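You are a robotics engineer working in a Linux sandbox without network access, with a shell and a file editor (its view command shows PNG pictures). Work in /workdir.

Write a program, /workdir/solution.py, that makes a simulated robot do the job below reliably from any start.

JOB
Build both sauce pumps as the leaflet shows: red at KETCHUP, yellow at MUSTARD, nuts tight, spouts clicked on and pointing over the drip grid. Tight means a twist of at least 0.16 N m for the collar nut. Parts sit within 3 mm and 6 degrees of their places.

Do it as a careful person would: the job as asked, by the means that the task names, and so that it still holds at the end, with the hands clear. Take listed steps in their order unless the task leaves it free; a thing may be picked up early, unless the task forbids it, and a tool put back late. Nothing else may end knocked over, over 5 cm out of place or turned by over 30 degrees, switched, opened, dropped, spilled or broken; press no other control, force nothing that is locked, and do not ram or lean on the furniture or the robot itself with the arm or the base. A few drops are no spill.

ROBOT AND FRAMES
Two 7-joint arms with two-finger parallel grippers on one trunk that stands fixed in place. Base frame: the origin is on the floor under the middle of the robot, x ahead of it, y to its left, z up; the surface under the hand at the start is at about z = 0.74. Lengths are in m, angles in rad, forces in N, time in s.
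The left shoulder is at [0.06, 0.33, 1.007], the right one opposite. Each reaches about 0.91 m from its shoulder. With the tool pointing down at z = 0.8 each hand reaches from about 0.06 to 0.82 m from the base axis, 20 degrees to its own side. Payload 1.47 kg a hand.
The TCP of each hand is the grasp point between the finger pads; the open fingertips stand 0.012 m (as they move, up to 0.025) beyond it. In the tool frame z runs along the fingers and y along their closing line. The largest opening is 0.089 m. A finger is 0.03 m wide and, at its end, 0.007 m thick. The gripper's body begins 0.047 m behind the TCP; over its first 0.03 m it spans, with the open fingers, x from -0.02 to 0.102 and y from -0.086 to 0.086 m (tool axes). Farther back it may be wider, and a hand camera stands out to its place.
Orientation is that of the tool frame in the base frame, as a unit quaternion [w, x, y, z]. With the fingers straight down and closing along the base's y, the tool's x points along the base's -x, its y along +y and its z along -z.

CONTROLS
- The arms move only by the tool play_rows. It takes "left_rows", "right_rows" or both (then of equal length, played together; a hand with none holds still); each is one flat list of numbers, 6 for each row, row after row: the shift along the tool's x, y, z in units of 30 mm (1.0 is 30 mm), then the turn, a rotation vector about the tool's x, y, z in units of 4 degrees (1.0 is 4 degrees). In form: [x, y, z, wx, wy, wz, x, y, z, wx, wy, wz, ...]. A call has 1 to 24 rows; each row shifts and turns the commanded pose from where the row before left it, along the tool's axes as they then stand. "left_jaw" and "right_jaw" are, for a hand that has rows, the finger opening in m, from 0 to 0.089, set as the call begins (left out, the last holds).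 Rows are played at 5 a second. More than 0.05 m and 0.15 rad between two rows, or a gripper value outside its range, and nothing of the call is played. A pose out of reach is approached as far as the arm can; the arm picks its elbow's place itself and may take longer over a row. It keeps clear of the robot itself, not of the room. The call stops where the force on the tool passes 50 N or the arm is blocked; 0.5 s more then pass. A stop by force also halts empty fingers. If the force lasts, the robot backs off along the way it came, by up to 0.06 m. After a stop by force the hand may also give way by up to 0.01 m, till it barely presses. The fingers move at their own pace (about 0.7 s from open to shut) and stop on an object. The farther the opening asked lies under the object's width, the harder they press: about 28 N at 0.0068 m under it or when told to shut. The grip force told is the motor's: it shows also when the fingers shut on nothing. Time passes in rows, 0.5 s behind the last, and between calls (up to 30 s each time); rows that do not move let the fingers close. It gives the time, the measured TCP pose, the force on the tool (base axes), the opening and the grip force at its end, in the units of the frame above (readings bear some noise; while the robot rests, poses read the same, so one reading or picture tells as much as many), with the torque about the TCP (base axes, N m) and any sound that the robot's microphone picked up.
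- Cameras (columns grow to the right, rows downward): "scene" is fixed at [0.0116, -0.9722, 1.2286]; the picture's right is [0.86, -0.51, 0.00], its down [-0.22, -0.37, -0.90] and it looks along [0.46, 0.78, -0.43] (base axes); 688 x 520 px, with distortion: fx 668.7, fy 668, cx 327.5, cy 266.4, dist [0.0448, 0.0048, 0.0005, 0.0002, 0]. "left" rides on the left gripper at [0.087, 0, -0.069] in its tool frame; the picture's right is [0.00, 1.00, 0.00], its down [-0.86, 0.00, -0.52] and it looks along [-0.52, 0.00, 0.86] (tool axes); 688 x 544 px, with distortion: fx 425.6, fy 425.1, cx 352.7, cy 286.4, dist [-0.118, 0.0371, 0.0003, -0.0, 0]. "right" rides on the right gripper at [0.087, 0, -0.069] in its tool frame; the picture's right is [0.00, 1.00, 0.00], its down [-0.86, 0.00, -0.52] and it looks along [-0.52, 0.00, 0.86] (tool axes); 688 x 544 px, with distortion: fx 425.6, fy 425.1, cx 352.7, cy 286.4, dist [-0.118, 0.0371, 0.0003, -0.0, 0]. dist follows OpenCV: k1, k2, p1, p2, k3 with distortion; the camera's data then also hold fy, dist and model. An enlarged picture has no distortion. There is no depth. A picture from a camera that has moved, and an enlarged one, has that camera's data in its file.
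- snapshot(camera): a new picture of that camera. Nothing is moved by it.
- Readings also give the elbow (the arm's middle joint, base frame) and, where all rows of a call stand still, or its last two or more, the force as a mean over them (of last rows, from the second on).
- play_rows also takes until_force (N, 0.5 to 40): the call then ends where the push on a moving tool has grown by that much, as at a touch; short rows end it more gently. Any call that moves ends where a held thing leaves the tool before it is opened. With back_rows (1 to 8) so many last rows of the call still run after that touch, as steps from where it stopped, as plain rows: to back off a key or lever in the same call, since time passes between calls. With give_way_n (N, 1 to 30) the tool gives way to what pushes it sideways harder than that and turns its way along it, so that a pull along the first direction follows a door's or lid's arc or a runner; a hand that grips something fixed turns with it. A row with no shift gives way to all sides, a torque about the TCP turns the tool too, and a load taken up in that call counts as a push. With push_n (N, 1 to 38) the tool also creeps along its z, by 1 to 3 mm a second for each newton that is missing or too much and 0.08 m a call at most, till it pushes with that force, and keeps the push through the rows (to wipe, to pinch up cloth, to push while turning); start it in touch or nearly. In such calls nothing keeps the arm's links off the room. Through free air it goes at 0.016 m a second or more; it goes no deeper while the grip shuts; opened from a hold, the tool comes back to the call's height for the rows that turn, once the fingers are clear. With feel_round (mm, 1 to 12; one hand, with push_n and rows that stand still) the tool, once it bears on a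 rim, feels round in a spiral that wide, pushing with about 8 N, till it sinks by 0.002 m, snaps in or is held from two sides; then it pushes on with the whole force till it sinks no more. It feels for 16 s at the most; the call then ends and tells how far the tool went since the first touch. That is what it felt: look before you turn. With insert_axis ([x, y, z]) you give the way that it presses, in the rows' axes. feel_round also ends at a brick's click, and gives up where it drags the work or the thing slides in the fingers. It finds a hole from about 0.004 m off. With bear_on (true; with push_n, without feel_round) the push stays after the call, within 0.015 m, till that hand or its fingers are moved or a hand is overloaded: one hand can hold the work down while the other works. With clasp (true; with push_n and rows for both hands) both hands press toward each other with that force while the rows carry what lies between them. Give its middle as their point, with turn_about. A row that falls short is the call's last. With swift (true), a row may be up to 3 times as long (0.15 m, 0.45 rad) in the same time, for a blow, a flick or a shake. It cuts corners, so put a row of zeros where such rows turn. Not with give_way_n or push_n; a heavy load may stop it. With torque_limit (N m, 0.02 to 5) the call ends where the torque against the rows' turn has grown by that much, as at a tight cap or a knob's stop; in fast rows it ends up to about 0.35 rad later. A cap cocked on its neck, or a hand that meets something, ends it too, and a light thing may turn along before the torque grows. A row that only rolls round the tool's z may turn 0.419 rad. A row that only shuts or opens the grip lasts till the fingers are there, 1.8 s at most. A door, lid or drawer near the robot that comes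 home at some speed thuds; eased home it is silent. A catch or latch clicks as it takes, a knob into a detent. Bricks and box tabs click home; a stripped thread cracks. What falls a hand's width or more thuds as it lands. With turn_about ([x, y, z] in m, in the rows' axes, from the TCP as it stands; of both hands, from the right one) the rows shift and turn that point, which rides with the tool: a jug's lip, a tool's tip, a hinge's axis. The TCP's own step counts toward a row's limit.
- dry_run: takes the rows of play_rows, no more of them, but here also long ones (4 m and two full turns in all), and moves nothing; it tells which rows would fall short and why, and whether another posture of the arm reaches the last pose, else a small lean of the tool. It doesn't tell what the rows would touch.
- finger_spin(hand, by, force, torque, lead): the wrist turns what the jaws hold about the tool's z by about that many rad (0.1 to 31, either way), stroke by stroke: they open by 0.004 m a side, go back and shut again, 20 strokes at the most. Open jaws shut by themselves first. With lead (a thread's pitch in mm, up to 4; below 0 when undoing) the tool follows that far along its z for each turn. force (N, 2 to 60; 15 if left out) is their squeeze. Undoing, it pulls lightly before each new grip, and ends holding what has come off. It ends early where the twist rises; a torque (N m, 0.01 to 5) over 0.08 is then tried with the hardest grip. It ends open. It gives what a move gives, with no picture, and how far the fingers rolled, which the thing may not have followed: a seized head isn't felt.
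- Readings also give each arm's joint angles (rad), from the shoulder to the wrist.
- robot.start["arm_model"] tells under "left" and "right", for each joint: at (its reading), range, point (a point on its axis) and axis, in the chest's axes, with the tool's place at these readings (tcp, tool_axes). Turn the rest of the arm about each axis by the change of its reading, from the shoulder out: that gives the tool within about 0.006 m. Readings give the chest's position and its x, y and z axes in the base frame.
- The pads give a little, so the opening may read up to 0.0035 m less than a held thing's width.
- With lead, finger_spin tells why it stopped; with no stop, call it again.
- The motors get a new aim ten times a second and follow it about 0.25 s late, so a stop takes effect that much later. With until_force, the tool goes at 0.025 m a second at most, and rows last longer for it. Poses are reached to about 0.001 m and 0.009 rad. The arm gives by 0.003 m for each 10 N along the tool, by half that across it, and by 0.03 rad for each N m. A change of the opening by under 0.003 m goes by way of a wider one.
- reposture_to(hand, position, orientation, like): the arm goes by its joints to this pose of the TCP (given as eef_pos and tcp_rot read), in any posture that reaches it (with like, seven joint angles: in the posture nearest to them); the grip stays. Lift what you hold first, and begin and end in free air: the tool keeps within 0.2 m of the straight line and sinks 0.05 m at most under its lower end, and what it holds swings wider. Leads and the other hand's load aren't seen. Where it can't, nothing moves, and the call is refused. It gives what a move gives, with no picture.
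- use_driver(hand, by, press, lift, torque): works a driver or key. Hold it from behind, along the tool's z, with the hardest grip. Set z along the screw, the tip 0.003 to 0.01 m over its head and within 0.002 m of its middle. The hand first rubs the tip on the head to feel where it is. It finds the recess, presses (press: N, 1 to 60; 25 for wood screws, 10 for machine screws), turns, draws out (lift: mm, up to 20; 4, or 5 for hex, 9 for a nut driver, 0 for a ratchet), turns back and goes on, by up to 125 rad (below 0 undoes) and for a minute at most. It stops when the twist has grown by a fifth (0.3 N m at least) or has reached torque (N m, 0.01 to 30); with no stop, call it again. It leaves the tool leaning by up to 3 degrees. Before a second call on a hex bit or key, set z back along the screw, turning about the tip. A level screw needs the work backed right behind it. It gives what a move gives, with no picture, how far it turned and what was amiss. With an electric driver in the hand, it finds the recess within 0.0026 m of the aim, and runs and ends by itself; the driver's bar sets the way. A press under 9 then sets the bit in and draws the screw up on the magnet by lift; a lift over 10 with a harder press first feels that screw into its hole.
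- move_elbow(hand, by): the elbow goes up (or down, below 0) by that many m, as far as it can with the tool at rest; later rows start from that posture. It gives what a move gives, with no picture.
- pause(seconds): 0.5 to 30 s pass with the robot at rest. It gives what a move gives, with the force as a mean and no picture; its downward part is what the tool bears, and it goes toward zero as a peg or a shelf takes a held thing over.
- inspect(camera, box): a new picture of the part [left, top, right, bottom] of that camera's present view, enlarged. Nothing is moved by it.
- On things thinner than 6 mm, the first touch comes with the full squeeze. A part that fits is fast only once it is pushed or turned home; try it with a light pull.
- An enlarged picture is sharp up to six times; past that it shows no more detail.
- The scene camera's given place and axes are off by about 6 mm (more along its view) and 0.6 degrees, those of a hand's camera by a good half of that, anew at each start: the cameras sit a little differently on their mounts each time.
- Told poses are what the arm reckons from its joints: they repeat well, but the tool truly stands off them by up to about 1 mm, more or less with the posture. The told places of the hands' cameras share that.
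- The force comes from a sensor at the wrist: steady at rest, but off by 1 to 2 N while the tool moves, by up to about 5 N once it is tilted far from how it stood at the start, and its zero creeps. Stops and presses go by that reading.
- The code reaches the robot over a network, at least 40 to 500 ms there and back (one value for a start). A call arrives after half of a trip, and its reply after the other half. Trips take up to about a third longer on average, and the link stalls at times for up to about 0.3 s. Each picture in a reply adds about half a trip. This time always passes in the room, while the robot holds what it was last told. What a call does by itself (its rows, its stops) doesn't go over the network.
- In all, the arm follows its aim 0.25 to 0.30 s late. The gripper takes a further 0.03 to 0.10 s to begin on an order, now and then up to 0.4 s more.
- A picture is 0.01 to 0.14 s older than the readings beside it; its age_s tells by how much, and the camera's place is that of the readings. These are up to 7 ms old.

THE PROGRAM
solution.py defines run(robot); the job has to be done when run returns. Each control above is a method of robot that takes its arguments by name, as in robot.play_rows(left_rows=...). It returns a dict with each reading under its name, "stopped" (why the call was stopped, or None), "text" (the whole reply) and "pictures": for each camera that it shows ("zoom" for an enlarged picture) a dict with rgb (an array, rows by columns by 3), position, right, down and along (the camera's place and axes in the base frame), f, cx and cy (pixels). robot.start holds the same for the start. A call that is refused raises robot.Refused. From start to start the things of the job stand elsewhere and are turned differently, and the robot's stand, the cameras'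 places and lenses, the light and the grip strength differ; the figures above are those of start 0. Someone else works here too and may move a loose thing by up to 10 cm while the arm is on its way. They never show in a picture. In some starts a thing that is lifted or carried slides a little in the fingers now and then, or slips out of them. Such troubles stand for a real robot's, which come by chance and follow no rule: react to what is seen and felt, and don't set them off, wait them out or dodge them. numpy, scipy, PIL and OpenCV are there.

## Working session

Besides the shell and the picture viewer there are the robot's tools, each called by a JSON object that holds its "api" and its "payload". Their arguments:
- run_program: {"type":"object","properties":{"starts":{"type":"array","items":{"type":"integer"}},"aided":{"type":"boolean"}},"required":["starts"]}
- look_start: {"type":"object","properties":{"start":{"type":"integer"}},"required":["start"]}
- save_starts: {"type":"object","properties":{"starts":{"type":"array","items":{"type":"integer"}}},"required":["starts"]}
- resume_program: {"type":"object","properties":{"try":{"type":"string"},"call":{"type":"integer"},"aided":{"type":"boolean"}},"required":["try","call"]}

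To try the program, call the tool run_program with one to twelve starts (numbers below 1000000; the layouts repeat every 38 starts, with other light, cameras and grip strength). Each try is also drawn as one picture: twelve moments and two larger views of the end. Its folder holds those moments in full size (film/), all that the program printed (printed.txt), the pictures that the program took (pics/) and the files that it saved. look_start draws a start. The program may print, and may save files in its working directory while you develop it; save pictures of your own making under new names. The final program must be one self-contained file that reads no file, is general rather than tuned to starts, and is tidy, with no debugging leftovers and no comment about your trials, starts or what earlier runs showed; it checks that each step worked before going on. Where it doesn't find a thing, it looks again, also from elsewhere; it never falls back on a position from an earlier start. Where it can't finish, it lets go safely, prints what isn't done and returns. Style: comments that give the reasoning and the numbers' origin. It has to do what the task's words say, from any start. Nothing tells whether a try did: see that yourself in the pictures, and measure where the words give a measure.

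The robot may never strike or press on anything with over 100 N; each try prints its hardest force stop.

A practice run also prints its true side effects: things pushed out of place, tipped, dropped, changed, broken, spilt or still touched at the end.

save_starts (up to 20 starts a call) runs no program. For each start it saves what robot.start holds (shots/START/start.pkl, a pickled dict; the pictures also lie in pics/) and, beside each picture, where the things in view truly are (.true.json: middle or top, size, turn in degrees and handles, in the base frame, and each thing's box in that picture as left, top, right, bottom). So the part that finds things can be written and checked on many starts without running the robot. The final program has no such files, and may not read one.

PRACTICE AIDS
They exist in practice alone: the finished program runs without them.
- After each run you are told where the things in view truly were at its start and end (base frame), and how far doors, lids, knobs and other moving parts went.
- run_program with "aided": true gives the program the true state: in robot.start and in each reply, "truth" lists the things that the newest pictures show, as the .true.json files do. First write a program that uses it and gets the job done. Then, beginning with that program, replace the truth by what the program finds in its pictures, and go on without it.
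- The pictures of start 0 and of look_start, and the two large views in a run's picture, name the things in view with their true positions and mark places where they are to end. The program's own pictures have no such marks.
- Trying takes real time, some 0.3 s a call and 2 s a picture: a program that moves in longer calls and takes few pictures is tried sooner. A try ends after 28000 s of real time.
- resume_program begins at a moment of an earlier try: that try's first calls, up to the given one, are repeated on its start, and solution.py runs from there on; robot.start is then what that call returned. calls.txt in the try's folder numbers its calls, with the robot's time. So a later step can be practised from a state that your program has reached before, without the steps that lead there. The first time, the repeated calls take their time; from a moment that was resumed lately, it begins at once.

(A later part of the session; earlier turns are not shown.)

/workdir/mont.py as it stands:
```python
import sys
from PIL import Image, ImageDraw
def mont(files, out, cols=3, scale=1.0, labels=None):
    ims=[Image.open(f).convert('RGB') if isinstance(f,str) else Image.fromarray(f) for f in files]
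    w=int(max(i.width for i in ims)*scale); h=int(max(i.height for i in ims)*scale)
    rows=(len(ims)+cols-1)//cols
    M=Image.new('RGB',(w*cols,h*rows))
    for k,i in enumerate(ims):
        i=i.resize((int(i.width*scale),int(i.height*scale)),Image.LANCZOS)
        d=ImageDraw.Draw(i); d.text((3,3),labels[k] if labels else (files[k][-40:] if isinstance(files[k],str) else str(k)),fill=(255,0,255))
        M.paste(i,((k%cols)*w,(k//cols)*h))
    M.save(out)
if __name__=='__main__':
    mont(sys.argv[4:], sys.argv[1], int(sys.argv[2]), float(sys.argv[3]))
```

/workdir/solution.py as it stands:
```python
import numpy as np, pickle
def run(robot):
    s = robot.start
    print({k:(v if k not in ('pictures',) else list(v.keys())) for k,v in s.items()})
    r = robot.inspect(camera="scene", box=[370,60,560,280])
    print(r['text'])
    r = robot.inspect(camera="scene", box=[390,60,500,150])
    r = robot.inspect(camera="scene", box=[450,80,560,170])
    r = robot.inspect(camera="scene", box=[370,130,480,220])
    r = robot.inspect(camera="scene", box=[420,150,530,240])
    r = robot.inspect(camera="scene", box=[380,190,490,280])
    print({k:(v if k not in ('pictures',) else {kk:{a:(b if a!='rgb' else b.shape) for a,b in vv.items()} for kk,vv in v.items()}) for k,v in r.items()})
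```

View /workdir/v/a.png

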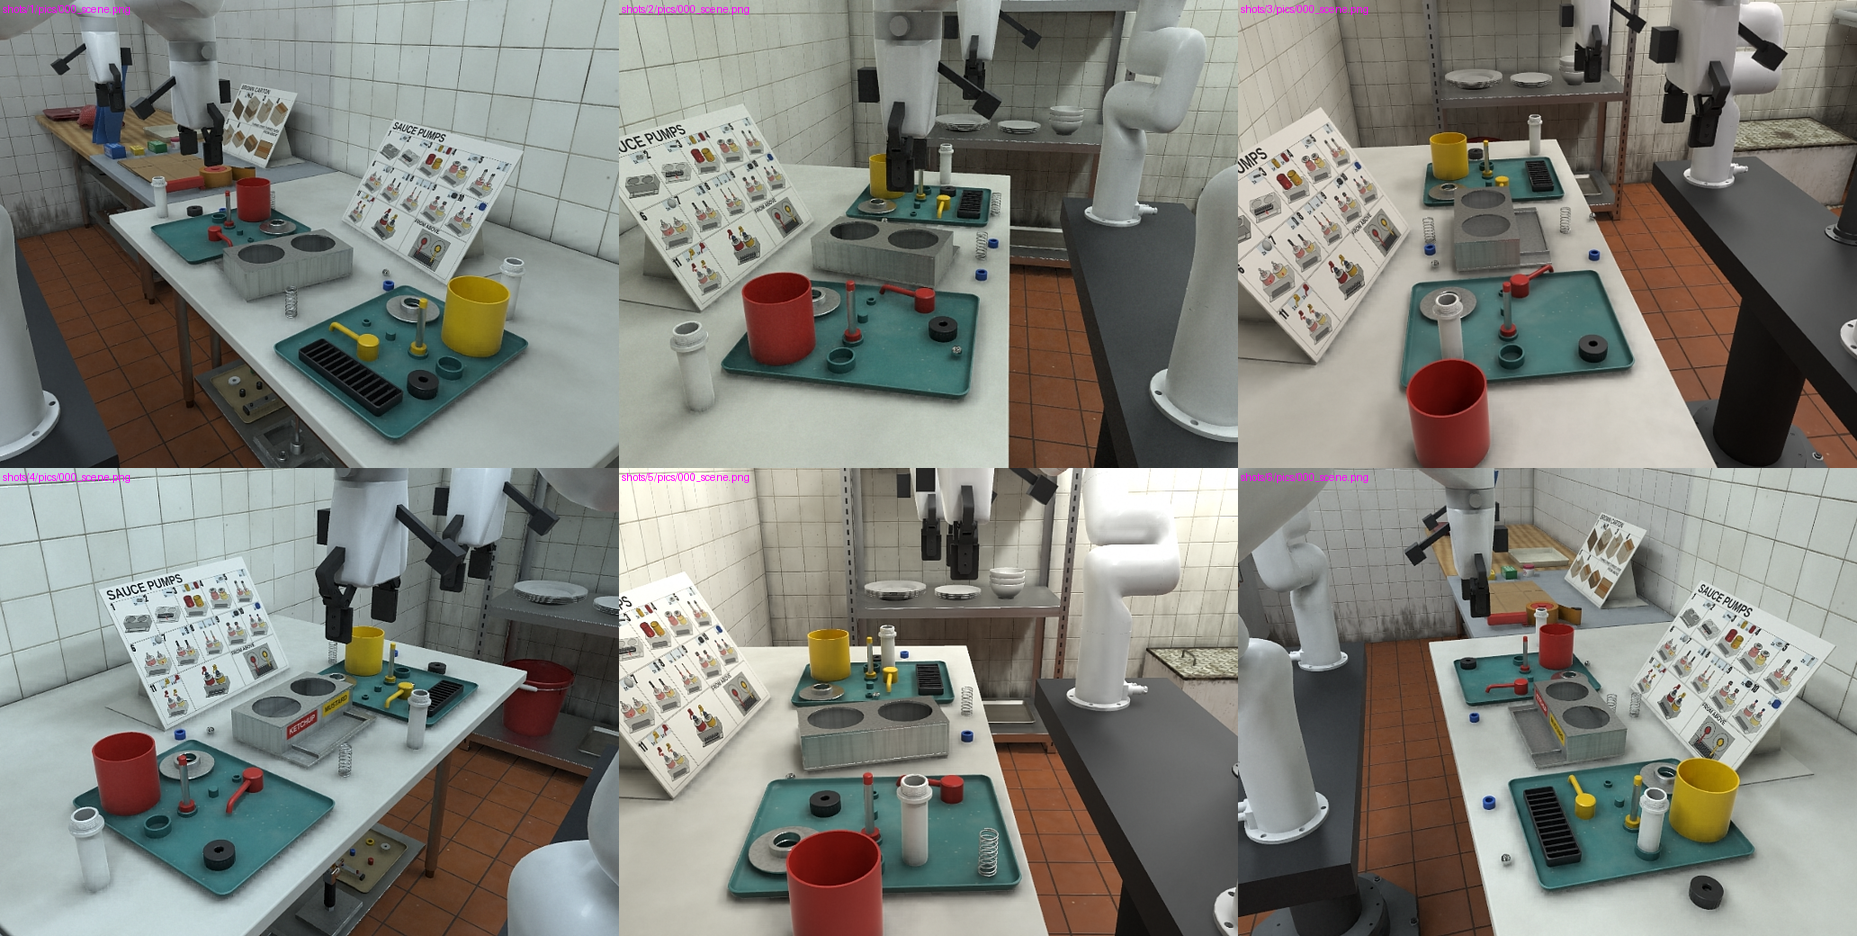

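```bash
cd /workdir; python3 mont.py v/a.png 3 0.9 shots/{7,8,9,10,11,12}/pics/000_scene.png;  python3 mont.py v/b.png 3 0.9 shots/{13,14,15,16,17,18}/pics/000_scene.png
python3 - <<'EOF'
import json,glob,pickle
for s in range(20):
    d=pickle.load(open(f'shots/{s}/start.pkl','rb'))
    print(s,d['left_eef_pos'],d['right_eef_pos'],d['left_tcp_rot'],d['right_tcp_rot'],d['chest position'], [ (k,p['f'],p['cx'],p['cy'],p['dist'][:2],p['rgb'].shape) for k,p in d['pictures'].items() if k!='scene'])
th={}
for s in range(20):
    for c in ['scene','left','right']:
        for t in json.load(open(f'shots/{s}/pics/000_{c}.true.json'))['things']:
            th.setdefault((t['name'],tuple(t['size'])),t)
for k,t in th.items(): print(t)
EOF
```

```text
0 [0.4309, 0.2828, 1.0059] [0.4425, -0.1365, 1.0328] [0.0, 0.0, 1.0, 0.0] [0.0, 0.0, 1.0, 0.0] [0.0, 0.0001, 1.0069] [('right', 425.6, 352.7, 286.4, array([-0.118 ,  0.0371]), (544, 688, 3)), ('left', 425.6, 352.7, 286.4, array([-0.118 ,  0.0371]), (544, 688, 3))]
1 [0.3999, 0.2332, 1.0657] [0.4272, -0.1768, 1.029] [0.0, 0.0, 1.0, 0.0] [0.0, -0.001, 1.0, 0.0] [0.0002, 0.0003, 1.0069] [('right', 425.6, 352.7, 286.4, array([-0.118 ,  0.0371]), (544, 688, 3)), ('left', 425.6, 352.7, 286.4, array([-0.118 ,  0.0371]), (544, 688, 3))]
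2 [0.443, 0.298, 1.0169] [0.3869, -0.0548, 1.0692] [-0.001, -0.001, 1.0, 0.002] [-0.001, -0.001, 1.0, 0.0] [-0.0, -0.0002, 1.007] [('right', 425.6, 352.7, 286.4, array([-0.118 ,  0.0371]), (544, 688, 3)), ('left', 425.6, 352.7, 286.4, array([-0.118 ,  0.0371]), (544, 688, 3))]
3 [0.3898, 0.2493, 1.0837] [0.4317, -0.1672, 1.0653] [0.0, 0.0, 1.0, 0.0] [0.001, 0.0, 1.0, 0.0] [0.0, 0.0001, 1.007] [('right', 425.6, 352.7, 286.4, array([-0.118 ,  0.0371]), (544, 688, 3)), ('left', 425.6, 352.7, 286.4, array([-0.118 ,  0.0371]), (544, 688, 3))]
4 [0.3762, 0.1069, 1.0845] [0.3608, -0.1511, 1.0909] [0.0, 0.0, 1.0, 0.0] [0.0, -0.001, 1.0, -0.001] [-0.0001, 0.0, 1.007] [('right', 425.6, 352.7, 286.4, array([-0.118 ,  0.0371]), (544, 688, 3)), ('left', 425.6, 352.7, 286.4, array([-0.118 ,  0.0371]), (544, 688, 3))]
5 [0.3819, 0.086, 1.0874] [0.413, -0.2093, 1.0681] [0.0, 0.0, 1.0, 0.002] [0.0, 0.001, 1.0, -0.002] [0.0001, -0.0, 1.0071] [('right', 425.6, 352.7, 286.4, array([-0.118 ,  0.0371]), (544, 688, 3)), ('left', 425.6, 352.7, 286.4, array([-0.118 ,  0.0371]), (544, 688, 3))]
6 [0.4537, 0.0931, 1.0537] [0.4024, -0.2273, 1.0576] [0.0, 0.0, 1.0, 0.0] [0.0, 0.0, 1.0, 0.0] [0.0, 0.0001, 1.007] [('right', 425.6, 352.7, 286.4, array([-0.118 ,  0.0371]), (544, 688, 3)), ('left', 425.6, 352.7, 286.4, array([-0.118 ,  0.0371]), (544, 688, 3))]
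7 [0.457, 0.3829, 1.067] [0.3835, -0.0799, 1.0561] [0.0, 0.0, 1.0, 0.0] [0.0, 0.0, 1.0, 0.0] [-0.0, -0.0001, 1.0068] [('right', 425.6, 352.7, 286.4, array([-0.118 ,  0.0371]), (544, 688, 3)), ('left', 425.6, 352.7, 286.4, array([-0.118 ,  0.0371]), (544, 688, 3))]
8 [0.3792, 0.3685, 1.0795] [0.4637, 0.0007, 1.0321] [0.0, -0.001, 1.0, 0.0] [0.001, 0.0, 1.0, 0.0] [-0.0, 0.0001, 1.0069] [('right', 425.6, 352.7, 286.4, array([-0.118 ,  0.0371]), (544, 688, 3)), ('left', 425.6, 352.7, 286.4, array([-0.118 ,  0.0371]), (544, 688, 3))]
9 [0.4174, 0.2005, 1.0138] [0.4362, -0.1539, 1.0135] [0.0, -0.001, 1.0, -0.001] [0.0, -0.001, 1.0, -0.001] [0.0002, -0.0001, 1.0069] [('right', 425.6, 352.7, 286.4, array([-0.118 ,  0.0371]), (544, 688, 3)), ('left', 425.6, 352.7, 286.4, array([-0.118 ,  0.0371]), (544, 688, 3))]
10 [0.4207, 0.1932, 1.0161] [0.4696, -0.1789, 1.0238] [0.0, 0.0, 1.0, 0.0] [0.0, 0.0, 1.0, 0.0] [-0.0001, -0.0001, 1.0071] [('right', 425.6, 352.7, 286.4, array([-0.118 ,  0.0371]), (544, 688, 3)), ('left', 425.6, 352.7, 286.4, array([-0.118 ,  0.0371]), (544, 688, 3))]
11 [0.3811, 0.0908, 1.0693] [0.3987, -0.2343, 1.0653] [0.001, 0.0, 1.0, 0.0] [-0.001, -0.001, 1.0, 0.002] [0.0, 0.0, 1.0071] [('right', 425.6, 352.7, 286.4, array([-0.118 ,  0.0371]), (544, 688, 3)), ('left', 425.6, 352.7, 286.4, array([-0.118 ,  0.0371]), (544, 688, 3))]
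12 [0.4433, 0.1332, 1.0303] [0.407, -0.2201, 1.0917] [0.0, 0.0, 1.0, 0.0] [0.0, -0.001, 1.0, 0.0] [0.0001, 0.0001, 1.0071] [('right', 425.6, 352.7, 286.4, array([-0.118 ,  0.0371]), (544, 688, 3)), ('left', 425.6, 352.7, 286.4, array([-0.118 ,  0.0371]), (544, 688, 3))]
13 [0.432, 0.2309, 1.0031] [0.4434, -0.1328, 1.0391] [0.0, 0.0, 1.0, 0.0] [0.001, 0.0, 1.0, 0.001] [-0.0003, -0.0, 1.0072] [('right', 425.6, 352.7, 286.4, array([-0.118 ,  0.0371]), (544, 688, 3)), ('left', 425.6, 352.7, 286.4, array([-0.118 ,  0.0371]), (544, 688, 3))]
14 [0.4006, 0.2315, 1.0634] [0.4582, -0.064, 1.0217] [0.001, -0.001, 1.0, 0.001] [0.0, -0.001, 1.0, 0.0] [0.0002, -0.0001, 1.007] [('right', 425.6, 352.7, 286.4, array([-0.118 ,  0.0371]), (544, 688, 3)), ('left', 425.6, 352.7, 286.4, array([-0.118 ,  0.0371]), (544, 688, 3))]
15 [0.3977, 0.39, 1.0937] [0.5324, -0.0977, 1.0015] [0.001, -0.001, 1.0, 0.001] [0.0, 0.0, 1.0, 0.0] [-0.0, 0.0001, 1.007] [('right', 425.6, 352.7, 286.4, array([-0.118 ,  0.0371]), (544, 688, 3)), ('left', 425.6, 352.7, 286.4, array([-0.118 ,  0.0371]), (544, 688, 3))]
16 [0.4288, 0.1744, 1.0476] [0.4542, -0.1892, 1.0038] [0.0, 0.0, 1.0, 0.0] [0.0, 0.0, 1.0, 0.0] [-0.0001, -0.0001, 1.0071] [('right', 425.6, 352.7, 286.4, array([-0.118 ,  0.0371]), (544, 688, 3)), ('left', 425.6, 352.7, 286.4, array([-0.118 ,  0.0371]), (544, 688, 3))]
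17 [0.4701, 0.2539, 1.0189] [0.4234, -0.1873, 1.0846] [0.0, -0.001, 1.0, 0.0] [0.001, -0.001, 1.0, 0.001] [0.0001, -0.0002, 1.0071] [('right', 425.6, 352.7, 286.4, array([-0.118 ,  0.0371]), (544, 688, 3)), ('left', 425.6, 352.7, 286.4, array([-0.118 ,  0.0371]), (544, 688, 3))]
18 [0.3874, 0.0564, 1.0733] [0.4312, -0.3149, 1.0036] [0.0, -0.001, 1.0, 0.001] [0.0, 0.0, 1.0, 0.0] [-0.0, -0.0001, 1.007] [('right', 425.6, 352.7, 286.4, array([-0.118 ,  0.0371]), (544, 688, 3)), ('left', 425.6, 352.7, 286.4, array([-0.118 ,  0.0371]), (544, 688, 3))]
19 [0.3875, 0.3013, 1.0699] [0.4632, -0.007, 1.0749] [0.0, 0.0, 1.0, 0.0] [0.0, 0.001, 1.0, -0.001] [0.0001, -0.0001, 1.0069] [('right', 425.6, 352.7, 286.4, array([-0.118 ,  0.0371]), (544, 688, 3)), ('left', 425.6, 352.7, 286.4, array([-0.118 ,  0.0371]), (544, 688, 3))]
{'name': 'sauce pump stand', 'centre': [0.436, -0.043, 0.773], 'size': [0.244, 0.184, 0.066], 'yaw': 178.0, 'tilt': 0, 'foot_top_z': [0.74, 0.806], 'box': [180, 213, 357, 305]}
{'name': 'drip grid', 'centre': [0.298, -0.385, 0.753], 'size': [0.17, 0.055, 0.018], 'yaw': -90.0, 'tilt': 0, 'foot_top_z': [0.744, 0.762], 'box': [237, 346, 342, 444]}
{'name': 'red sauce jar', 'centre': [0.525, 0.265, 0.794], 'size': [0.094, 0.094, 0.1], 'yaw': -90.0, 'tilt': 0, 'foot_top_z': [0.744, 0.844], 'box': [215, 150, 264, 209]}
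{'name': 'pump lid', 'centre': [0.528, 0.135, 0.755], 'size': [0.096, 0.096, 0.022], 'yaw': 11.0, 'tilt': 0, 'foot_top_z': [0.744, 0.766], 'box': [244, 207, 294, 227]}
{'name': 'pump cylinder', 'centre': [0.448, 0.423, 0.796], 'size': [0.042, 0.042, 0.112], 'yaw': 96.0, 'tilt': 0, 'foot_top_z': [0.74, 0.852], 'box': [167, 137, 189, 191]}
{'name': 'valve ball', 'centre': [0.289, 0.177, 0.752], 'size': [0.016, 0.016, 0.016], 'yaw': -41.0, 'tilt': 0, 'foot_top_z': [0.744, 0.76], 'box': [137, 231, 146, 239]}
{'name': 'return spring', 'centre': [0.527, 0.363, 0.767], 'size': [0.023, 0.023, 0.055], 'yaw': -23.0, 'tilt': 0, 'foot_top_z': [0.74, 0.795]}
{'name': 'red-tipped plunger', 'centre': [0.43, 0.232, 0.794], 'size': [0.024, 0.024, 0.1], 'yaw': -90.0, 'tilt': 0, 'foot_top_z': [0.744, 0.844], 'box': [197, 167, 210, 214]}
{'name': 'portion ring', 'centre': [0.293, 0.347, 0.747], 'size': [0.022, 0.022, 0.014], 'yaw': -145.0, 'tilt': 0, 'foot_top_z': [0.74, 0.754], 'box': [113, 203, 125, 208]}
{'name': 'yellow sauce jar', 'centre': [0.525, -0.445, 0.794], 'size': [0.094, 0.094, 0.1], 'yaw': -90.0, 'tilt': 0, 'foot_top_z': [0.744, 0.844], 'box': [430, 281, 514, 387]}
{'name': 'yellow-tipped plunger', 'centre': [0.43, -0.412, 0.794], 'size': [0.024, 0.024, 0.1], 'yaw': -90.0, 'tilt': 0, 'foot_top_z': [0.744, 0.844], 'box': [381, 304, 401, 377]}
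{'name': 'collar nut', 'centre': [0.478, 0.35, 0.753], 'size': [0.044, 0.044, 0.019], 'yaw': 27.0, 'tilt': 0, 'foot_top_z': [0.744, 0.763], 'box': [243, 394, 282, 430]}
```

View /workdir/v/a.png

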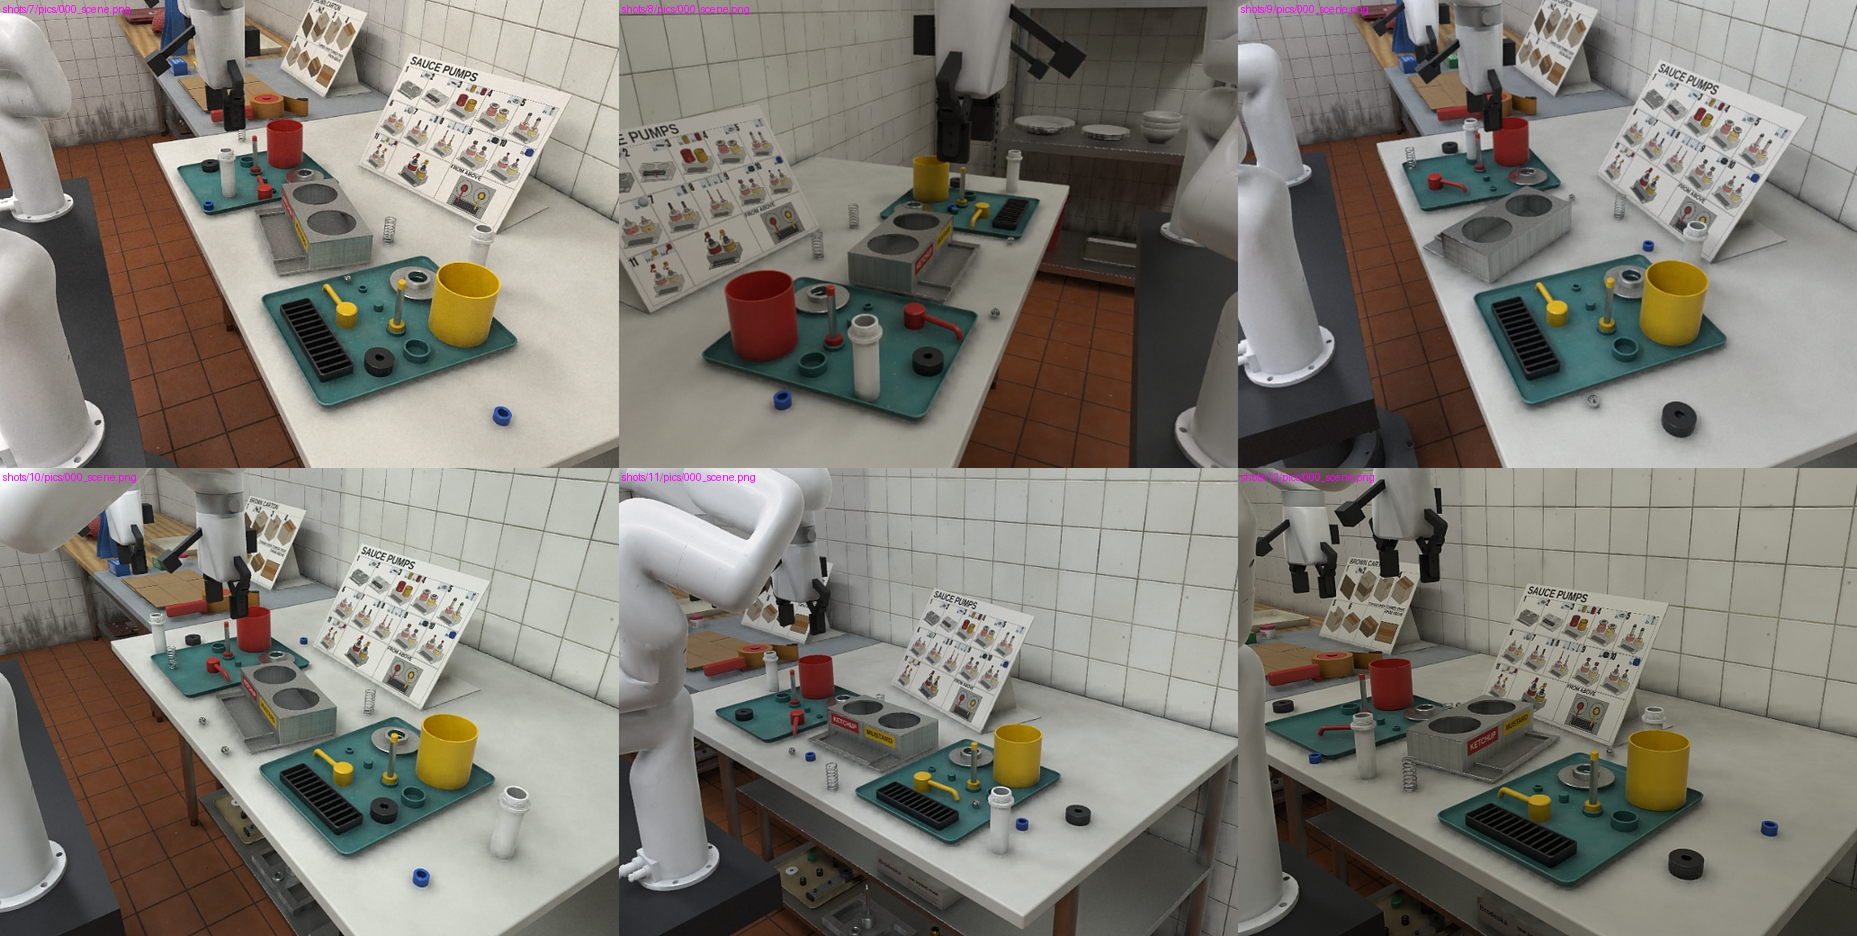

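View /workdir/v/b.png

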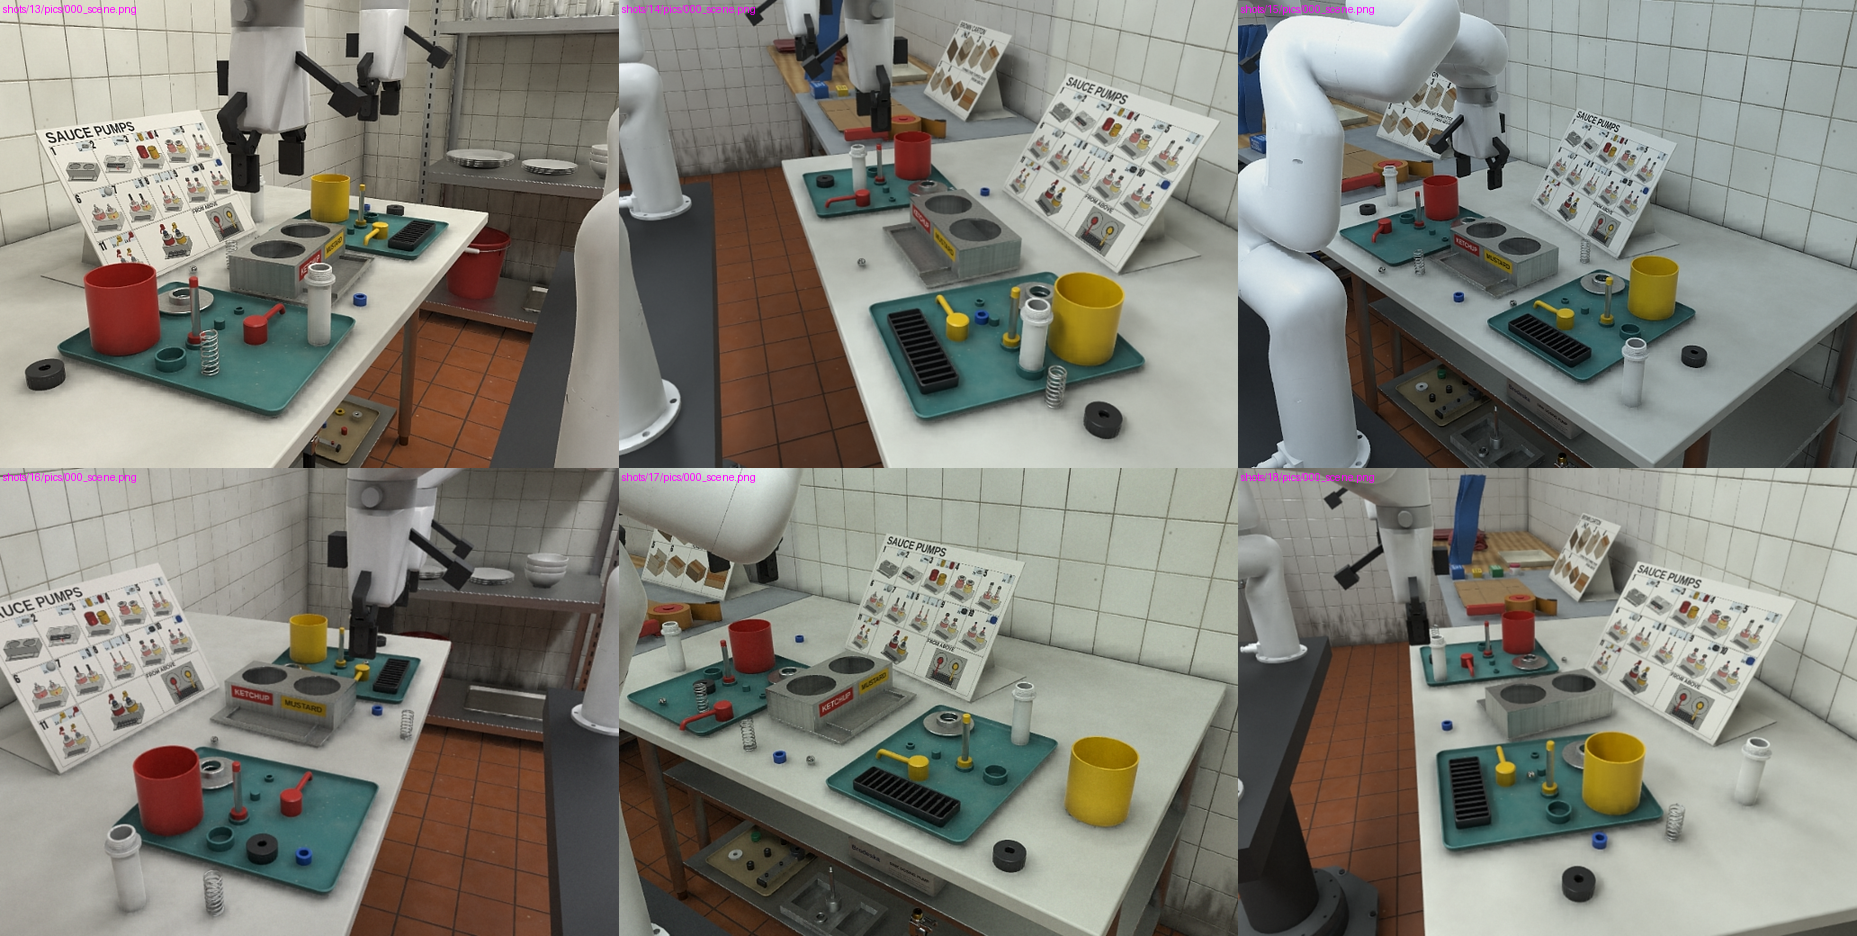

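```bash
mkdir -p /workdir/dev; cd /workdir; cat > dev/base.py <<'EOF'
import time, pickle
import numpy as np, cv2
from scipy.spatial.transform import Rotation as Rot

def quat_R(q):
    return Rot.from_quat([q[1], q[2], q[3], q[0]]).as_matrix()
def down(yaw=0.0, pitch=0.0):
    R0 = np.diag([-1.0, 1.0, -1.0])
    return Rot.from_euler('z', yaw).as_matrix() @ R0 @ Rot.from_euler('y', pitch).as_matrix()
class Arm:
    def __init__(s, robot, side):
        s.robot, s.side = robot, side
        s.update(robot.start)
        s.cp, s.cR = s.p.copy(), s.R.copy()
    def update(s, r):
        k = s.side
        if k+'_eef_pos' not in r: return r
        s.p = np.array(r[k+'_eef_pos']); s.R = quat_R(r[k+'_tcp_rot'])
        s.f = np.array(r[k+'_force']); s.m = np.array(r[k+'_moment']); s.w = r[k+'_gripper_width']; s.q=np.array(r[k+'_joint angles'])
        s.r = r
        return r
    def rows(s, ways, step=0.045, turn=0.14):
        p, R = s.p, s.R
        out = []
        for (p1, R1) in ways:
            p1 = np.array(p1, float)
            if R1 is None: R1 = R
            rv = Rot.from_matrix(R.T @ R1).as_rotvec()
            n = max(1, int(np.ceil(max(np.linalg.norm(p1-p)/step, np.linalg.norm(rv)/turn))))
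            d = (p1-p)/n
            for i in range(n):
                out.append(np.r_[R.T @ d/0.03, rv/n/np.radians(4)])
                R = R @ Rot.from_rotvec(rv/n).as_matrix()
            p = p1
        return out
    def go(s, *ways, jaw=None, step=0.045, still=0, **kw):
        rows = s.rows(ways, step) + [np.zeros(6)]*still
        for i in range(0, len(rows), 24):
            a = {s.side+'_rows': [float(x) for r in rows[i:i+24] for x in r]}
            if jaw is not None: a[s.side+'_jaw'] = jaw
            r = s.update(s.robot.play_rows(**a, **kw))
            if r['stopped']: print('STOP', r['stopped']); break
        return r
    def show(s, tag=''):
        print(tag, s.side, 'p', s.p, 'w', s.w, 'f', s.f, 'm', s.m, 'q', s.q)
EOF
cat > dev/e1.py <<'EOF'
def run(robot):
    L, R = Arm(robot,'left'), Arm(robot,'right')
    t=time.time()
    r = L.go(([0.40,0.25,0.95], down()))
    print(time.time()-t, r['text'], list(r.keys()), list(r.get('pictures',{}).keys()))
    t=time.time()
    r = L.go(([0.40,0.25,0.95], down()))
    print(time.time()-t, r['text'])
    t=time.time()
    r = robot.snapshot(camera='left')
    print(time.time()-t, r['text'], {k:v for k,v in r['pictures']['left'].items() if k!='rgb'})
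    t=time.time()
    r = robot.inspect(camera='left', box=[172,136,516,408])
    print(time.time()-t, r['text'], {k:v for k,v in r['pictures']['zoom'].items() if k!='rgb'})
    r = L.go(([0.40,0.25,0.95], down(1.0)))
    print(r['text'])
    r = robot.dry_run(left_rows=[-20,0,0,0,0,0])
    print(r)
    r = L.go(([0.40,0.25,0.95], down(0.0)), jaw=0.0)
    print(r['text'])
    r = robot.snapshot(camera='left')
EOF
cat dev/base.py dev/e1.py > solution.py
```

```text
(no output)
```

{"api": "run_program", "payload": {"starts": [0]}}

```text
start 0: the program ran to its end; ended at 10 s after 8 calls; force stops 0; side effects: none; picture: runs/003_start0/film.png
truly, at the start (base frame, m): sauce pump stand middle [0.436, -0.043, 0.773], turned 178.0 degrees; drip grid middle [0.298, -0.385, 0.753], turned -90.0 degrees; red sauce jar middle [0.525, 0.265, 0.794], turned -90.0 degrees; pump lid middle [0.528, 0.135, 0.755], turned 11.0 degrees; pump cylinder middle [0.448, 0.423, 0.796], turned 96.0 degrees; valve ball middle [0.289, 0.177, 0.752], turned -41.0 degrees; return spring middle [0.527, 0.363, 0.767], turned -23.0 degrees; red-tipped plunger middle [0.43, 0.232, 0.794], turned -90.0 degrees; portion ring middle [0.293, 0.347, 0.747], turned -145.0 degrees; yellow sauce jar middle [0.525, -0.445, 0.794], turned -90.0 degrees; pump lid middle [0.525, -0.325, 0.755], turned -90.0 degrees; pump cylinder middle [0.426, -0.582, 0.796], turned -167.0 degrees; valve ball middle [0.557, -0.567, 0.748], turned 130.0 degrees; return spring middle [0.215, -0.36, 0.767], turned -135.0 degrees; yellow-tipped plunger middle [0.43, -0.412, 0.794], turned -90.0 degrees; portion ring middle [0.365, -0.415, 0.751], turned -90.0 degrees
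truly, at the end (base frame, m): sauce pump stand middle [0.436, -0.043, 0.773], turned 178.0 degrees; drip grid middle [0.298, -0.385, 0.753], turned -90.0 degrees; red sauce jar middle [0.525, 0.265, 0.794], turned -90.0 degrees; pump lid middle [0.528, 0.135, 0.755], turned 11.0 degrees; pump cylinder middle [0.448, 0.423, 0.796], turned 96.0 degrees; valve ball middle [0.289, 0.177, 0.752], turned -41.0 degrees; return spring middle [0.527, 0.363, 0.767], turned -23.0 degrees; red-tipped plunger middle [0.43, 0.232, 0.794], turned -90.0 degrees; portion ring middle [0.293, 0.347, 0.747], turned -145.0 degrees; yellow sauce jar middle [0.525, -0.445, 0.794], turned -90.0 degrees; pump lid middle [0.525, -0.325, 0.755], turned -90.0 degrees; pump cylinder middle [0.426, -0.582, 0.796], turned -167.0 degrees; valve ball middle [0.557, -0.567, 0.748], turned 130.0 degrees; return spring middle [0.215, -0.36, 0.767], turned -135.0 degrees; yellow-tipped plunger middle [0.43, -0.412, 0.794], turned -90.0 degrees; portion ring middle [0.365, -0.415, 0.751], turned -90.0 degrees
ay([0.313 , 0.2498, 1.0191]), 'right': array([-6.0e-04,  1.0e+00, -2.6e-03]), 'down': array([0.8562, 0.0019, 0.5167]), 'along': array([ 0.5167, -0.0018, -0.8562]), 'f': 425.6, 'cx': 352.7, 'cy': 286.4, 'fy': 425.1, 'dist': array([-0.118 ,  0.0371,  0.0003, -0.    ,  0.    ]), 'model': 'radial', 'age_s': 0.106}
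1.4768781661987305 1.92 times; it has an f, cx and cy of its own {'position': array([0.313 , 0.2498, 1.0191]), 'right': array([-6.0e-04,  1.0e+00, -2.5e-03]), 'down': array([0.8562, 0.0019, 0.5166]), 'along': array([ 0.5166, -0.0018, -0.8562]), 'f': 818.7, 'cx': 361.8, 'cy': 300.1, 'age_s': 0.106}
t: 6.0
left_eef_pos: [0.4001, 0.2498, 0.9499]
left_tcp_rot: [0.0, -0.48, 0.877, 0.0]
left_force: [-0.1, -0.3, 0.0]
left_moment: [0.04, 0.0, 0.0]
left_gripper_width: 0.0888
left_finger_force: 0.1
left_joint angles: [0.365, -0.393, -0.122, 2.475, -0.054, 1.058, -1.862]
left_elbow: [0.0019, 0.359, 1.2979]
right_eef_pos: [0.4425, -0.1365, 1.0328]
right_tcp_rot: [0.0, 0.0, 1.0, 0.0]
right_force: [-0.1, -0.2, -0.1]
right_moment: [0.03, -0.02, 0.0]
right_gripper_width: 0.0888
right_finger_force: 0.0
right_joint angles: [0.956, -0.188, -0.447, 2.033, -0.086, 1.281, -2.601]
right_elbow: [0.0741, -0.3502, 1.3039]
left joints allow a turn about the tool's z of: [2.094, -5.934]
chest position: [0.0, 0.0001, 1.0069]
chest axes: [[1.0, 0.0, 0.0], [0.0, 1.0, 0.0], [0.0, 0.0, 1.0]]
{'stopped': None, 'text': 'left hand would fall short: row 1 (row 1: the arm is stretched; short by 0.102 m and 0.0 rad; no clear posture reaches the last pose from here)', 'left hand would fall short': 'row 1 (row 1: the arm is stretched; short by 0.102 m and 0.0 rad; no clear posture reaches the last pose from here)', 'pictures': {}}
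t: 8.8
left_eef_pos: [0.4002, 0.2501, 0.9498]
left_tcp_rot: [0.0, 0.002, 1.0, 0.001]
left_force: [0.0, 0.2, 0.4]
left_moment: [-0.01, 0.0, -0.01]
left_gripper_width: 0.0
left_finger_force: 22.1
left_joint angles: [0.534, -0.407, -0.278, 2.473, -0.126, 1.065, -2.806]
left_elbow: [0.008, 0.3781, 1.2961]
right_eef_pos: [0.4425, -0.1365, 1.0328]
right_tcp_rot: [0.0, 0.0, 1.0, 0.0]
right_force: [0.1, 0.0, 0.2]
right_moment: [-0.01, 0.01, -0.01]
right_gripper_width: 0.0888
right_finger_force: 0.0
right_joint angles: [0.956, -0.19, -0.447, 2.033, -0.086, 1.279, -2.601]
right_elbow: [0.0741, -0.3502, 1.3039]
left joints allow a turn about the tool's z of: [1.047, -6.283]
chest position: [0.0, 0.0001, 1.0069]
chest axes: [[1.0, 0.0, 0.0], [0.0, 1.0, 0.0], [0.0, 0.0, 1.0]]
```

```bash
cd /workdir; d=$(ls -d runs/* | tail -1); cat $d/printed.txt | head -c 7000; cat $d/calls.txt; ls $d/pics
```

```text
0.8876767158508301 t: 1.2
left_eef_pos: [0.4001, 0.2498, 0.9499]
left_tcp_rot: [0.0, 0.0, 1.0, 0.001]
left_force: [0.1, 0.2, 0.2]
left_moment: [-0.03, 0.01, -0.01]
left_gripper_width: 0.0888
left_finger_force: 0.1
left_joint angles: [0.529, -0.405, -0.272, 2.473, -0.124, 1.063, -2.803]
left_elbow: [0.0069, 0.377, 1.296]
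right_eef_pos: [0.4425, -0.1364, 1.0328]
right_tcp_rot: [0.0, 0.0, 1.0, 0.0]
right_force: [0.2, 0.1, 0.0]
right_moment: [-0.01, 0.03, -0.01]
right_gripper_width: 0.0888
right_finger_force: 0.0
right_joint angles: [0.956, -0.188, -0.447, 2.033, -0.086, 1.281, -2.601]
right_elbow: [0.0741, -0.3502, 1.3039]
left joints allow a turn about the tool's z of: [1.047, -6.283]
chest position: [0.0, 0.0001, 1.0069]
chest axes: [[1.0, 0.0, 0.0], [0.0, 1.0, 0.0], [0.0, 0.0, 1.0]] ['stopped', 'text', 't', 'left_eef_pos', 'left_tcp_rot', 'left_force', 'left_moment', 'left_gripper_width', 'left_finger_force', 'left_joint angles', 'left_elbow', 'right_eef_pos', 'right_tcp_rot', 'right_force', 'right_moment', 'right_gripper_width', 'right_finger_force', 'right_joint angles', 'right_elbow', "left joints allow a turn about the tool's z of", 'chest position', 'chest axes', 'pictures'] []
0.7367780208587646 t: 2.3
left_eef_pos: [0.4001, 0.2497, 0.9501]
left_tcp_rot: [0.0, 0.0, 1.0, 0.0]
left_force: [0.2, 0.1, 0.1]
left_moment: [0.0, 0.02, -0.01]
left_gripper_width: 0.0888
left_finger_force: 0.0
left_joint angles: [0.529, -0.407, -0.274, 2.473, -0.122, 1.063, -2.805]
left_elbow: [0.0069, 0.377, 1.296]
right_eef_pos: [0.4425, -0.1365, 1.0328]
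right_tcp_rot: [0.0, 0.0, 1.0, 0.0]
right_force: [0.2, 0.1, -0.1]
right_moment: [-0.01, 0.03, -0.01]
right_gripper_width: 0.0888
right_finger_force: 0.1
right_joint angles: [0.956, -0.19, -0.447, 2.033, -0.086, 1.279, -2.601]
right_elbow: [0.0741, -0.3502, 1.3039]
left joints allow a turn about the tool's z of: [1.047, -6.283]
chest position: [0.0, 0.0001, 1.0069]
chest axes: [[1.0, 0.0, 0.0], [0.0, 1.0, 0.0], [0.0, 0.0, 1.0]]
1.3614003658294678 taken {'position': array([0.313 , 0.2498, 1.0191]), 'right': array([-6.0e-04,  1.0e+00, -2.6e-03]), 'down': array([0.8562, 0.0019, 0.5167]), 'along': array([ 0.5167, -0.0018, -0.8562]), 'f': 425.6, 'cx': 352.7, 'cy': 286.4, 'fy': 425.1, 'dist': array([-0.118 ,  0.0371,  0.0003, -0.    ,  0.    ]), 'model': 'radial', 'age_s': 0.106}
1.4768781661987305 1.92 times; it has an f, cx and cy of its own {'position': array([0.313 , 0.2498, 1.0191]), 'right': array([-6.0e-04,  1.0e+00, -2.5e-03]), 'down': array([0.8562, 0.0019, 0.5166]), 'along': array([ 0.5166, -0.0018, -0.8562]), 'f': 818.7, 'cx': 361.8, 'cy': 300.1, 'age_s': 0.106}
t: 6.0
left_eef_pos: [0.4001, 0.2498, 0.9499]
left_tcp_rot: [0.0, -0.48, 0.877, 0.0]
left_force: [-0.1, -0.3, 0.0]
left_moment: [0.04, 0.0, 0.0]
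left_gripper_width: 0.0888
left_finger_force: 0.1
left_joint angles: [0.365, -0.393, -0.122, 2.475, -0.054, 1.058, -1.862]
left_elbow: [0.0019, 0.359, 1.2979]
right_eef_pos: [0.4425, -0.1365, 1.0328]
right_tcp_rot: [0.0, 0.0, 1.0, 0.0]
right_force: [-0.1, -0.2, -0.1]
right_moment: [0.03, -0.02, 0.0]
right_gripper_width: 0.0888
right_finger_force: 0.0
right_joint angles: [0.956, -0.188, -0.447, 2.033, -0.086, 1.281, -2.601]
right_elbow: [0.0741, -0.3502, 1.3039]
left joints allow a turn about the tool's z of: [2.094, -5.934]
chest position: [0.0, 0.0001, 1.0069]
chest axes: [[1.0, 0.0, 0.0], [0.0, 1.0, 0.0], [0.0, 0.0, 1.0]]
{'stopped': None, 'text': 'left hand would fall short: row 1 (row 1: the arm is stretched; short by 0.102 m and 0.0 rad; no clear posture reaches the last pose from here)', 'left hand would fall short': 'row 1 (row 1: the arm is stretched; short by 0.102 m and 0.0 rad; no clear posture reaches the last pose from here)', 'pictures': {}}
t: 8.8
left_eef_pos: [0.4002, 0.2501, 0.9498]
left_tcp_rot: [0.0, 0.002, 1.0, 0.001]
left_force: [0.0, 0.2, 0.4]
left_moment: [-0.01, 0.0, -0.01]
left_gripper_width: 0.0
left_finger_force: 22.1
left_joint angles: [0.534, -0.407, -0.278, 2.473, -0.126, 1.065, -2.806]
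left_elbow: [0.008, 0.3781, 1.2961]
right_eef_pos: [0.4425, -0.1365, 1.0328]
right_tcp_rot: [0.0, 0.0, 1.0, 0.0]
right_force: [0.1, 0.0, 0.2]
right_moment: [-0.01, 0.01, -0.01]
right_gripper_width: 0.0888
right_finger_force: 0.0
right_joint angles: [0.956, -0.19, -0.447, 2.033, -0.086, 1.279, -2.601]
right_elbow: [0.0741, -0.3502, 1.3039]
left joints allow a turn about the tool's z of: [1.047, -6.283]
chest position: [0.0, 0.0001, 1.0069]
chest axes: [[1.0, 0.0, 0.0], [0.0, 1.0, 0.0], [0.0, 0.0, 1.0]]
1 1.2 s play_rows
2 2.3 s play_rows
3 2.6 s snapshot
4 3.2 s inspect
5 6.0 s play_rows
6 6.3 s dry_run
7 8.8 s play_rows
8 9.2 s snapshot
000_left.json
000_left.png
000_right.json
000_right.png
000_scene.json
000_scene.png
003_left.json
003_left.png
004_zoom.json
004_zoom.png
009_left.json
009_left.png
```

```bash
cd /workdir; cat >> dev/base.py <<'EOF'
def proj(pic, P):
    P = np.atleast_2d(P) - pic['position']
    z = P @ pic['along']; x = P @ pic['right']/z; y = P @ pic['down']/z
    if 'dist' in pic:
        k1,k2,p1,p2,k3 = pic['dist']; r2=x*x+y*y; g=1+k1*r2+k2*r2*r2
        x,y = x*g+2*p1*x*y+p2*(r2+2*x*x), y*g+p1*(r2+2*y*y)+2*p2*x*y
    return np.c_[pic['f']*x+pic['cx'], pic.get('fy',pic['f'])*y+pic['cy']]
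def zoom_at(robot, cam, pic, P, size):
    u,v = proj(pic,P)[0]
    H,W = pic['rgb'].shape[:2]
    h = max(size/np.linalg.norm(np.array(P)-pic['position'])*pic['f'], H/6)/2; w=h*W/H
    u=np.clip(u,w,W-w); v=np.clip(v,h,H-h)
    return robot.inspect(camera=cam, box=[int(u-w),int(v-h),int(u+w),int(v+h)])['pictures']['zoom']
EOF
cat > dev/e2.py <<'EOF'
def run(robot):
    L, R = Arm(robot,'left'), Arm(robot,'right')
    sc = robot.start['pictures']['scene']
    for P,s in [([0.426,-0.582,0.80],0.13),([0.43,-0.412,0.794],0.13),([0.215,-0.36,0.767],0.07),([0.365,-0.36,0.76],0.1),([0.31,-0.54,0.75],0.06),([0.525,-0.325,0.755],0.1)]:
        zoom_at(robot,'scene',sc,P,s)
    # camera straight down over things
    def over(A, P, h, size):
        Rm = down(0, np.radians(31.1))
        p = np.array(P)+[0,0,h] - Rm@np.array([0.087,0,-0.069])
        A.go((p,Rm))
        A.show()
        pic = robot.snapshot(camera=A.side)['pictures'][A.side]
        zoom_at(robot,A.side,pic,P,size)
    over(L,[0.448,0.423,0.852],0.17,0.05)
    over(L,[0.528,0.135,0.755],0.25,0.11)
    over(L,[0.43,0.232,0.755],0.25,0.11)
    over(L,[0.33,0.23,0.755],0.25,0.15)
    over(L,[0.436,0.0,0.755],0.3,0.27)
    over(R,[0.298,-0.385,0.755],0.25,0.17)
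    over(R,[0.365,-0.33,0.755],0.25,0.13)
    over(R,[0.525,-0.445,0.8],0.25,0.13)
EOF
cat dev/base.py dev/e2.py > solution.py
```

```text
(no output)
```

{"api": "run_program", "payload": {"starts": [0]}}

```text
start 0: the program ran to its end; ended at 31 s after 30 calls; force stops 0; side effects: none; picture: runs/004_start0/film.png
truly, at the start (base frame, m): sauce pump stand middle [0.436, -0.043, 0.773], turned 178.0 degrees; drip grid middle [0.298, -0.385, 0.753], turned -90.0 degrees; red sauce jar middle [0.525, 0.265, 0.794], turned -90.0 degrees; pump lid middle [0.528, 0.135, 0.755], turned 11.0 degrees; pump cylinder middle [0.448, 0.423, 0.796], turned 96.0 degrees; valve ball middle [0.289, 0.177, 0.752], turned -41.0 degrees; return spring middle [0.527, 0.363, 0.767], turned -23.0 degrees; red-tipped plunger middle [0.43, 0.232, 0.794], turned -90.0 degrees; portion ring middle [0.293, 0.347, 0.747], turned -145.0 degrees; yellow sauce jar middle [0.525, -0.445, 0.794], turned -90.0 degrees; pump lid middle [0.525, -0.325, 0.755], turned -90.0 degrees; pump cylinder middle [0.426, -0.582, 0.796], turned -167.0 degrees; valve ball middle [0.557, -0.567, 0.748], turned 130.0 degrees; return spring middle [0.215, -0.36, 0.767], turned -135.0 degrees; yellow-tipped plunger middle [0.43, -0.412, 0.794], turned -90.0 degrees; portion ring middle [0.365, -0.415, 0.751], turned -90.0 degrees
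truly, at the end (base frame, m): sauce pump stand middle [0.436, -0.043, 0.773], turned 178.0 degrees; drip grid middle [0.298, -0.385, 0.753], turned -90.0 degrees; red sauce jar middle [0.525, 0.265, 0.794], turned -90.0 degrees; pump lid middle [0.528, 0.135, 0.755], turned 11.0 degrees; pump cylinder middle [0.448, 0.423, 0.796], turned 96.0 degrees; valve ball middle [0.289, 0.177, 0.752], turned -41.0 degrees; red-tipped plunger middle [0.43, 0.232, 0.794], turned -90.0 degrees; portion ring middle [0.293, 0.347, 0.747], turned -145.0 degrees; yellow sauce jar middle [0.525, -0.445, 0.794], turned -90.0 degrees; pump lid middle [0.525, -0.325, 0.755], turned -90.0 degrees; pump cylinder middle [0.426, -0.582, 0.796], turned -167.0 degrees; valve ball middle [0.557, -0.567, 0.748], turned 130.0 degrees; return spring middle [0.215, -0.36, 0.767], turned -135.0 degrees; yellow-tipped plunger middle [0.43, -0.412, 0.794], turned -90.0 degrees; portion ring middle [0.365, -0.415, 0.751], turned -90.0 degrees; collar nut middle [0.32, 0.247, 0.753], turned 167.0 degrees
 left p [0.4863 0.4223 0.9186] w 0.0888 f [-0.5  0.   0.4] m [ 0.01 -0.09  0.  ] q [ 2.162 -0.621 -2.093  1.653 -0.466  1.738 -2.955]
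 left p [0.5676 0.135  0.9006] w 0.0888 f [-0.3 -0.1  0.3] m [ 0.02 -0.04 -0.01] q [ 2.971 -1.005 -2.194  1.028 -0.456  1.873 -2.505]
 left p [0.4687 0.2332 0.9003] w 0.0888 f [-0.3 -0.2  0.5] m [ 0.03 -0.07 -0.01] q [ 2.405 -0.649 -2.007  1.768 -0.342  1.616 -2.601]
 left p [0.3687 0.2309 0.8998] w 0.0888 f [-0.5  0.1  0.8] m [ 0.01 -0.1   0.  ] q [ 1.93  -0.344 -1.625  2.196 -0.143  1.443 -2.695]
 left p [ 4.754e-01 -5.000e-04  9.515e-01] w 0.0888 f [-0.3 -0.3  0.4] m [ 0.05 -0.06 -0.02] q [ 3.058 -0.932 -2.004  1.189 -0.386  1.806 -2.185]
 right p [ 0.336  -0.3852  0.9009] w 0.0888 f [-0.2  0.4 -0.5] m [-0.08  0.03  0.02] q [ 1.101 -0.251 -1.192  2.325 -0.241  1.473 -3.063]
 right p [ 0.4047 -0.3295  0.9005] w 0.0888 f [ 0.3  0.4 -0.3] m [-0.09  0.07  0.01] q [ 1.943 -0.365 -1.847  2.082 -0.258  1.522 -2.876]
 right p [ 0.564  -0.4449  0.9469] w 0.0888 f [ 0.3 -0.4  0.1] m [ 0.02  0.04 -0.05] q [ 2.454 -0.871 -2.189  1.1   -0.609  2.002 -3.   ]
```

```bash
cd /workdir; d=$(ls -d runs/* | tail -1); ls $d/pics/*.png; python3 mont.py v/a.png 3 1.0 $(ls $d/pics/*zoom.png | head -6); python3 mont.py v/b.png 3 1.0 $(ls $d/pics/*zoom.png | tail -8)
```

```text
runs/004_start0/pics/000_left.png
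runs/004_start0/pics/000_right.png
runs/004_start0/pics/000_scene.png
runs/004_start0/pics/001_zoom.png
runs/004_start0/pics/002_zoom.png
runs/004_start0/pics/003_zoom.png
runs/004_start0/pics/004_zoom.png
runs/004_start0/pics/005_zoom.png
runs/004_start0/pics/006_zoom.png
runs/004_start0/pics/009_left.png
runs/004_start0/pics/010_zoom.png
runs/004_start0/pics/012_left.png
runs/004_start0/pics/013_zoom.png
runs/004_start0/pics/016_left.png
runs/004_start0/pics/017_zoom.png
runs/004_start0/pics/019_left.png
runs/004_start0/pics/020_zoom.png
runs/004_start0/pics/023_left.png
runs/004_start0/pics/024_zoom.png
runs/004_start0/pics/026_right.png
runs/004_start0/pics/027_zoom.png
runs/004_start0/pics/030_right.png
runs/004_start0/pics/031_zoom.png
runs/004_start0/pics/033_right.png
runs/004_start0/pics/034_zoom.png
```

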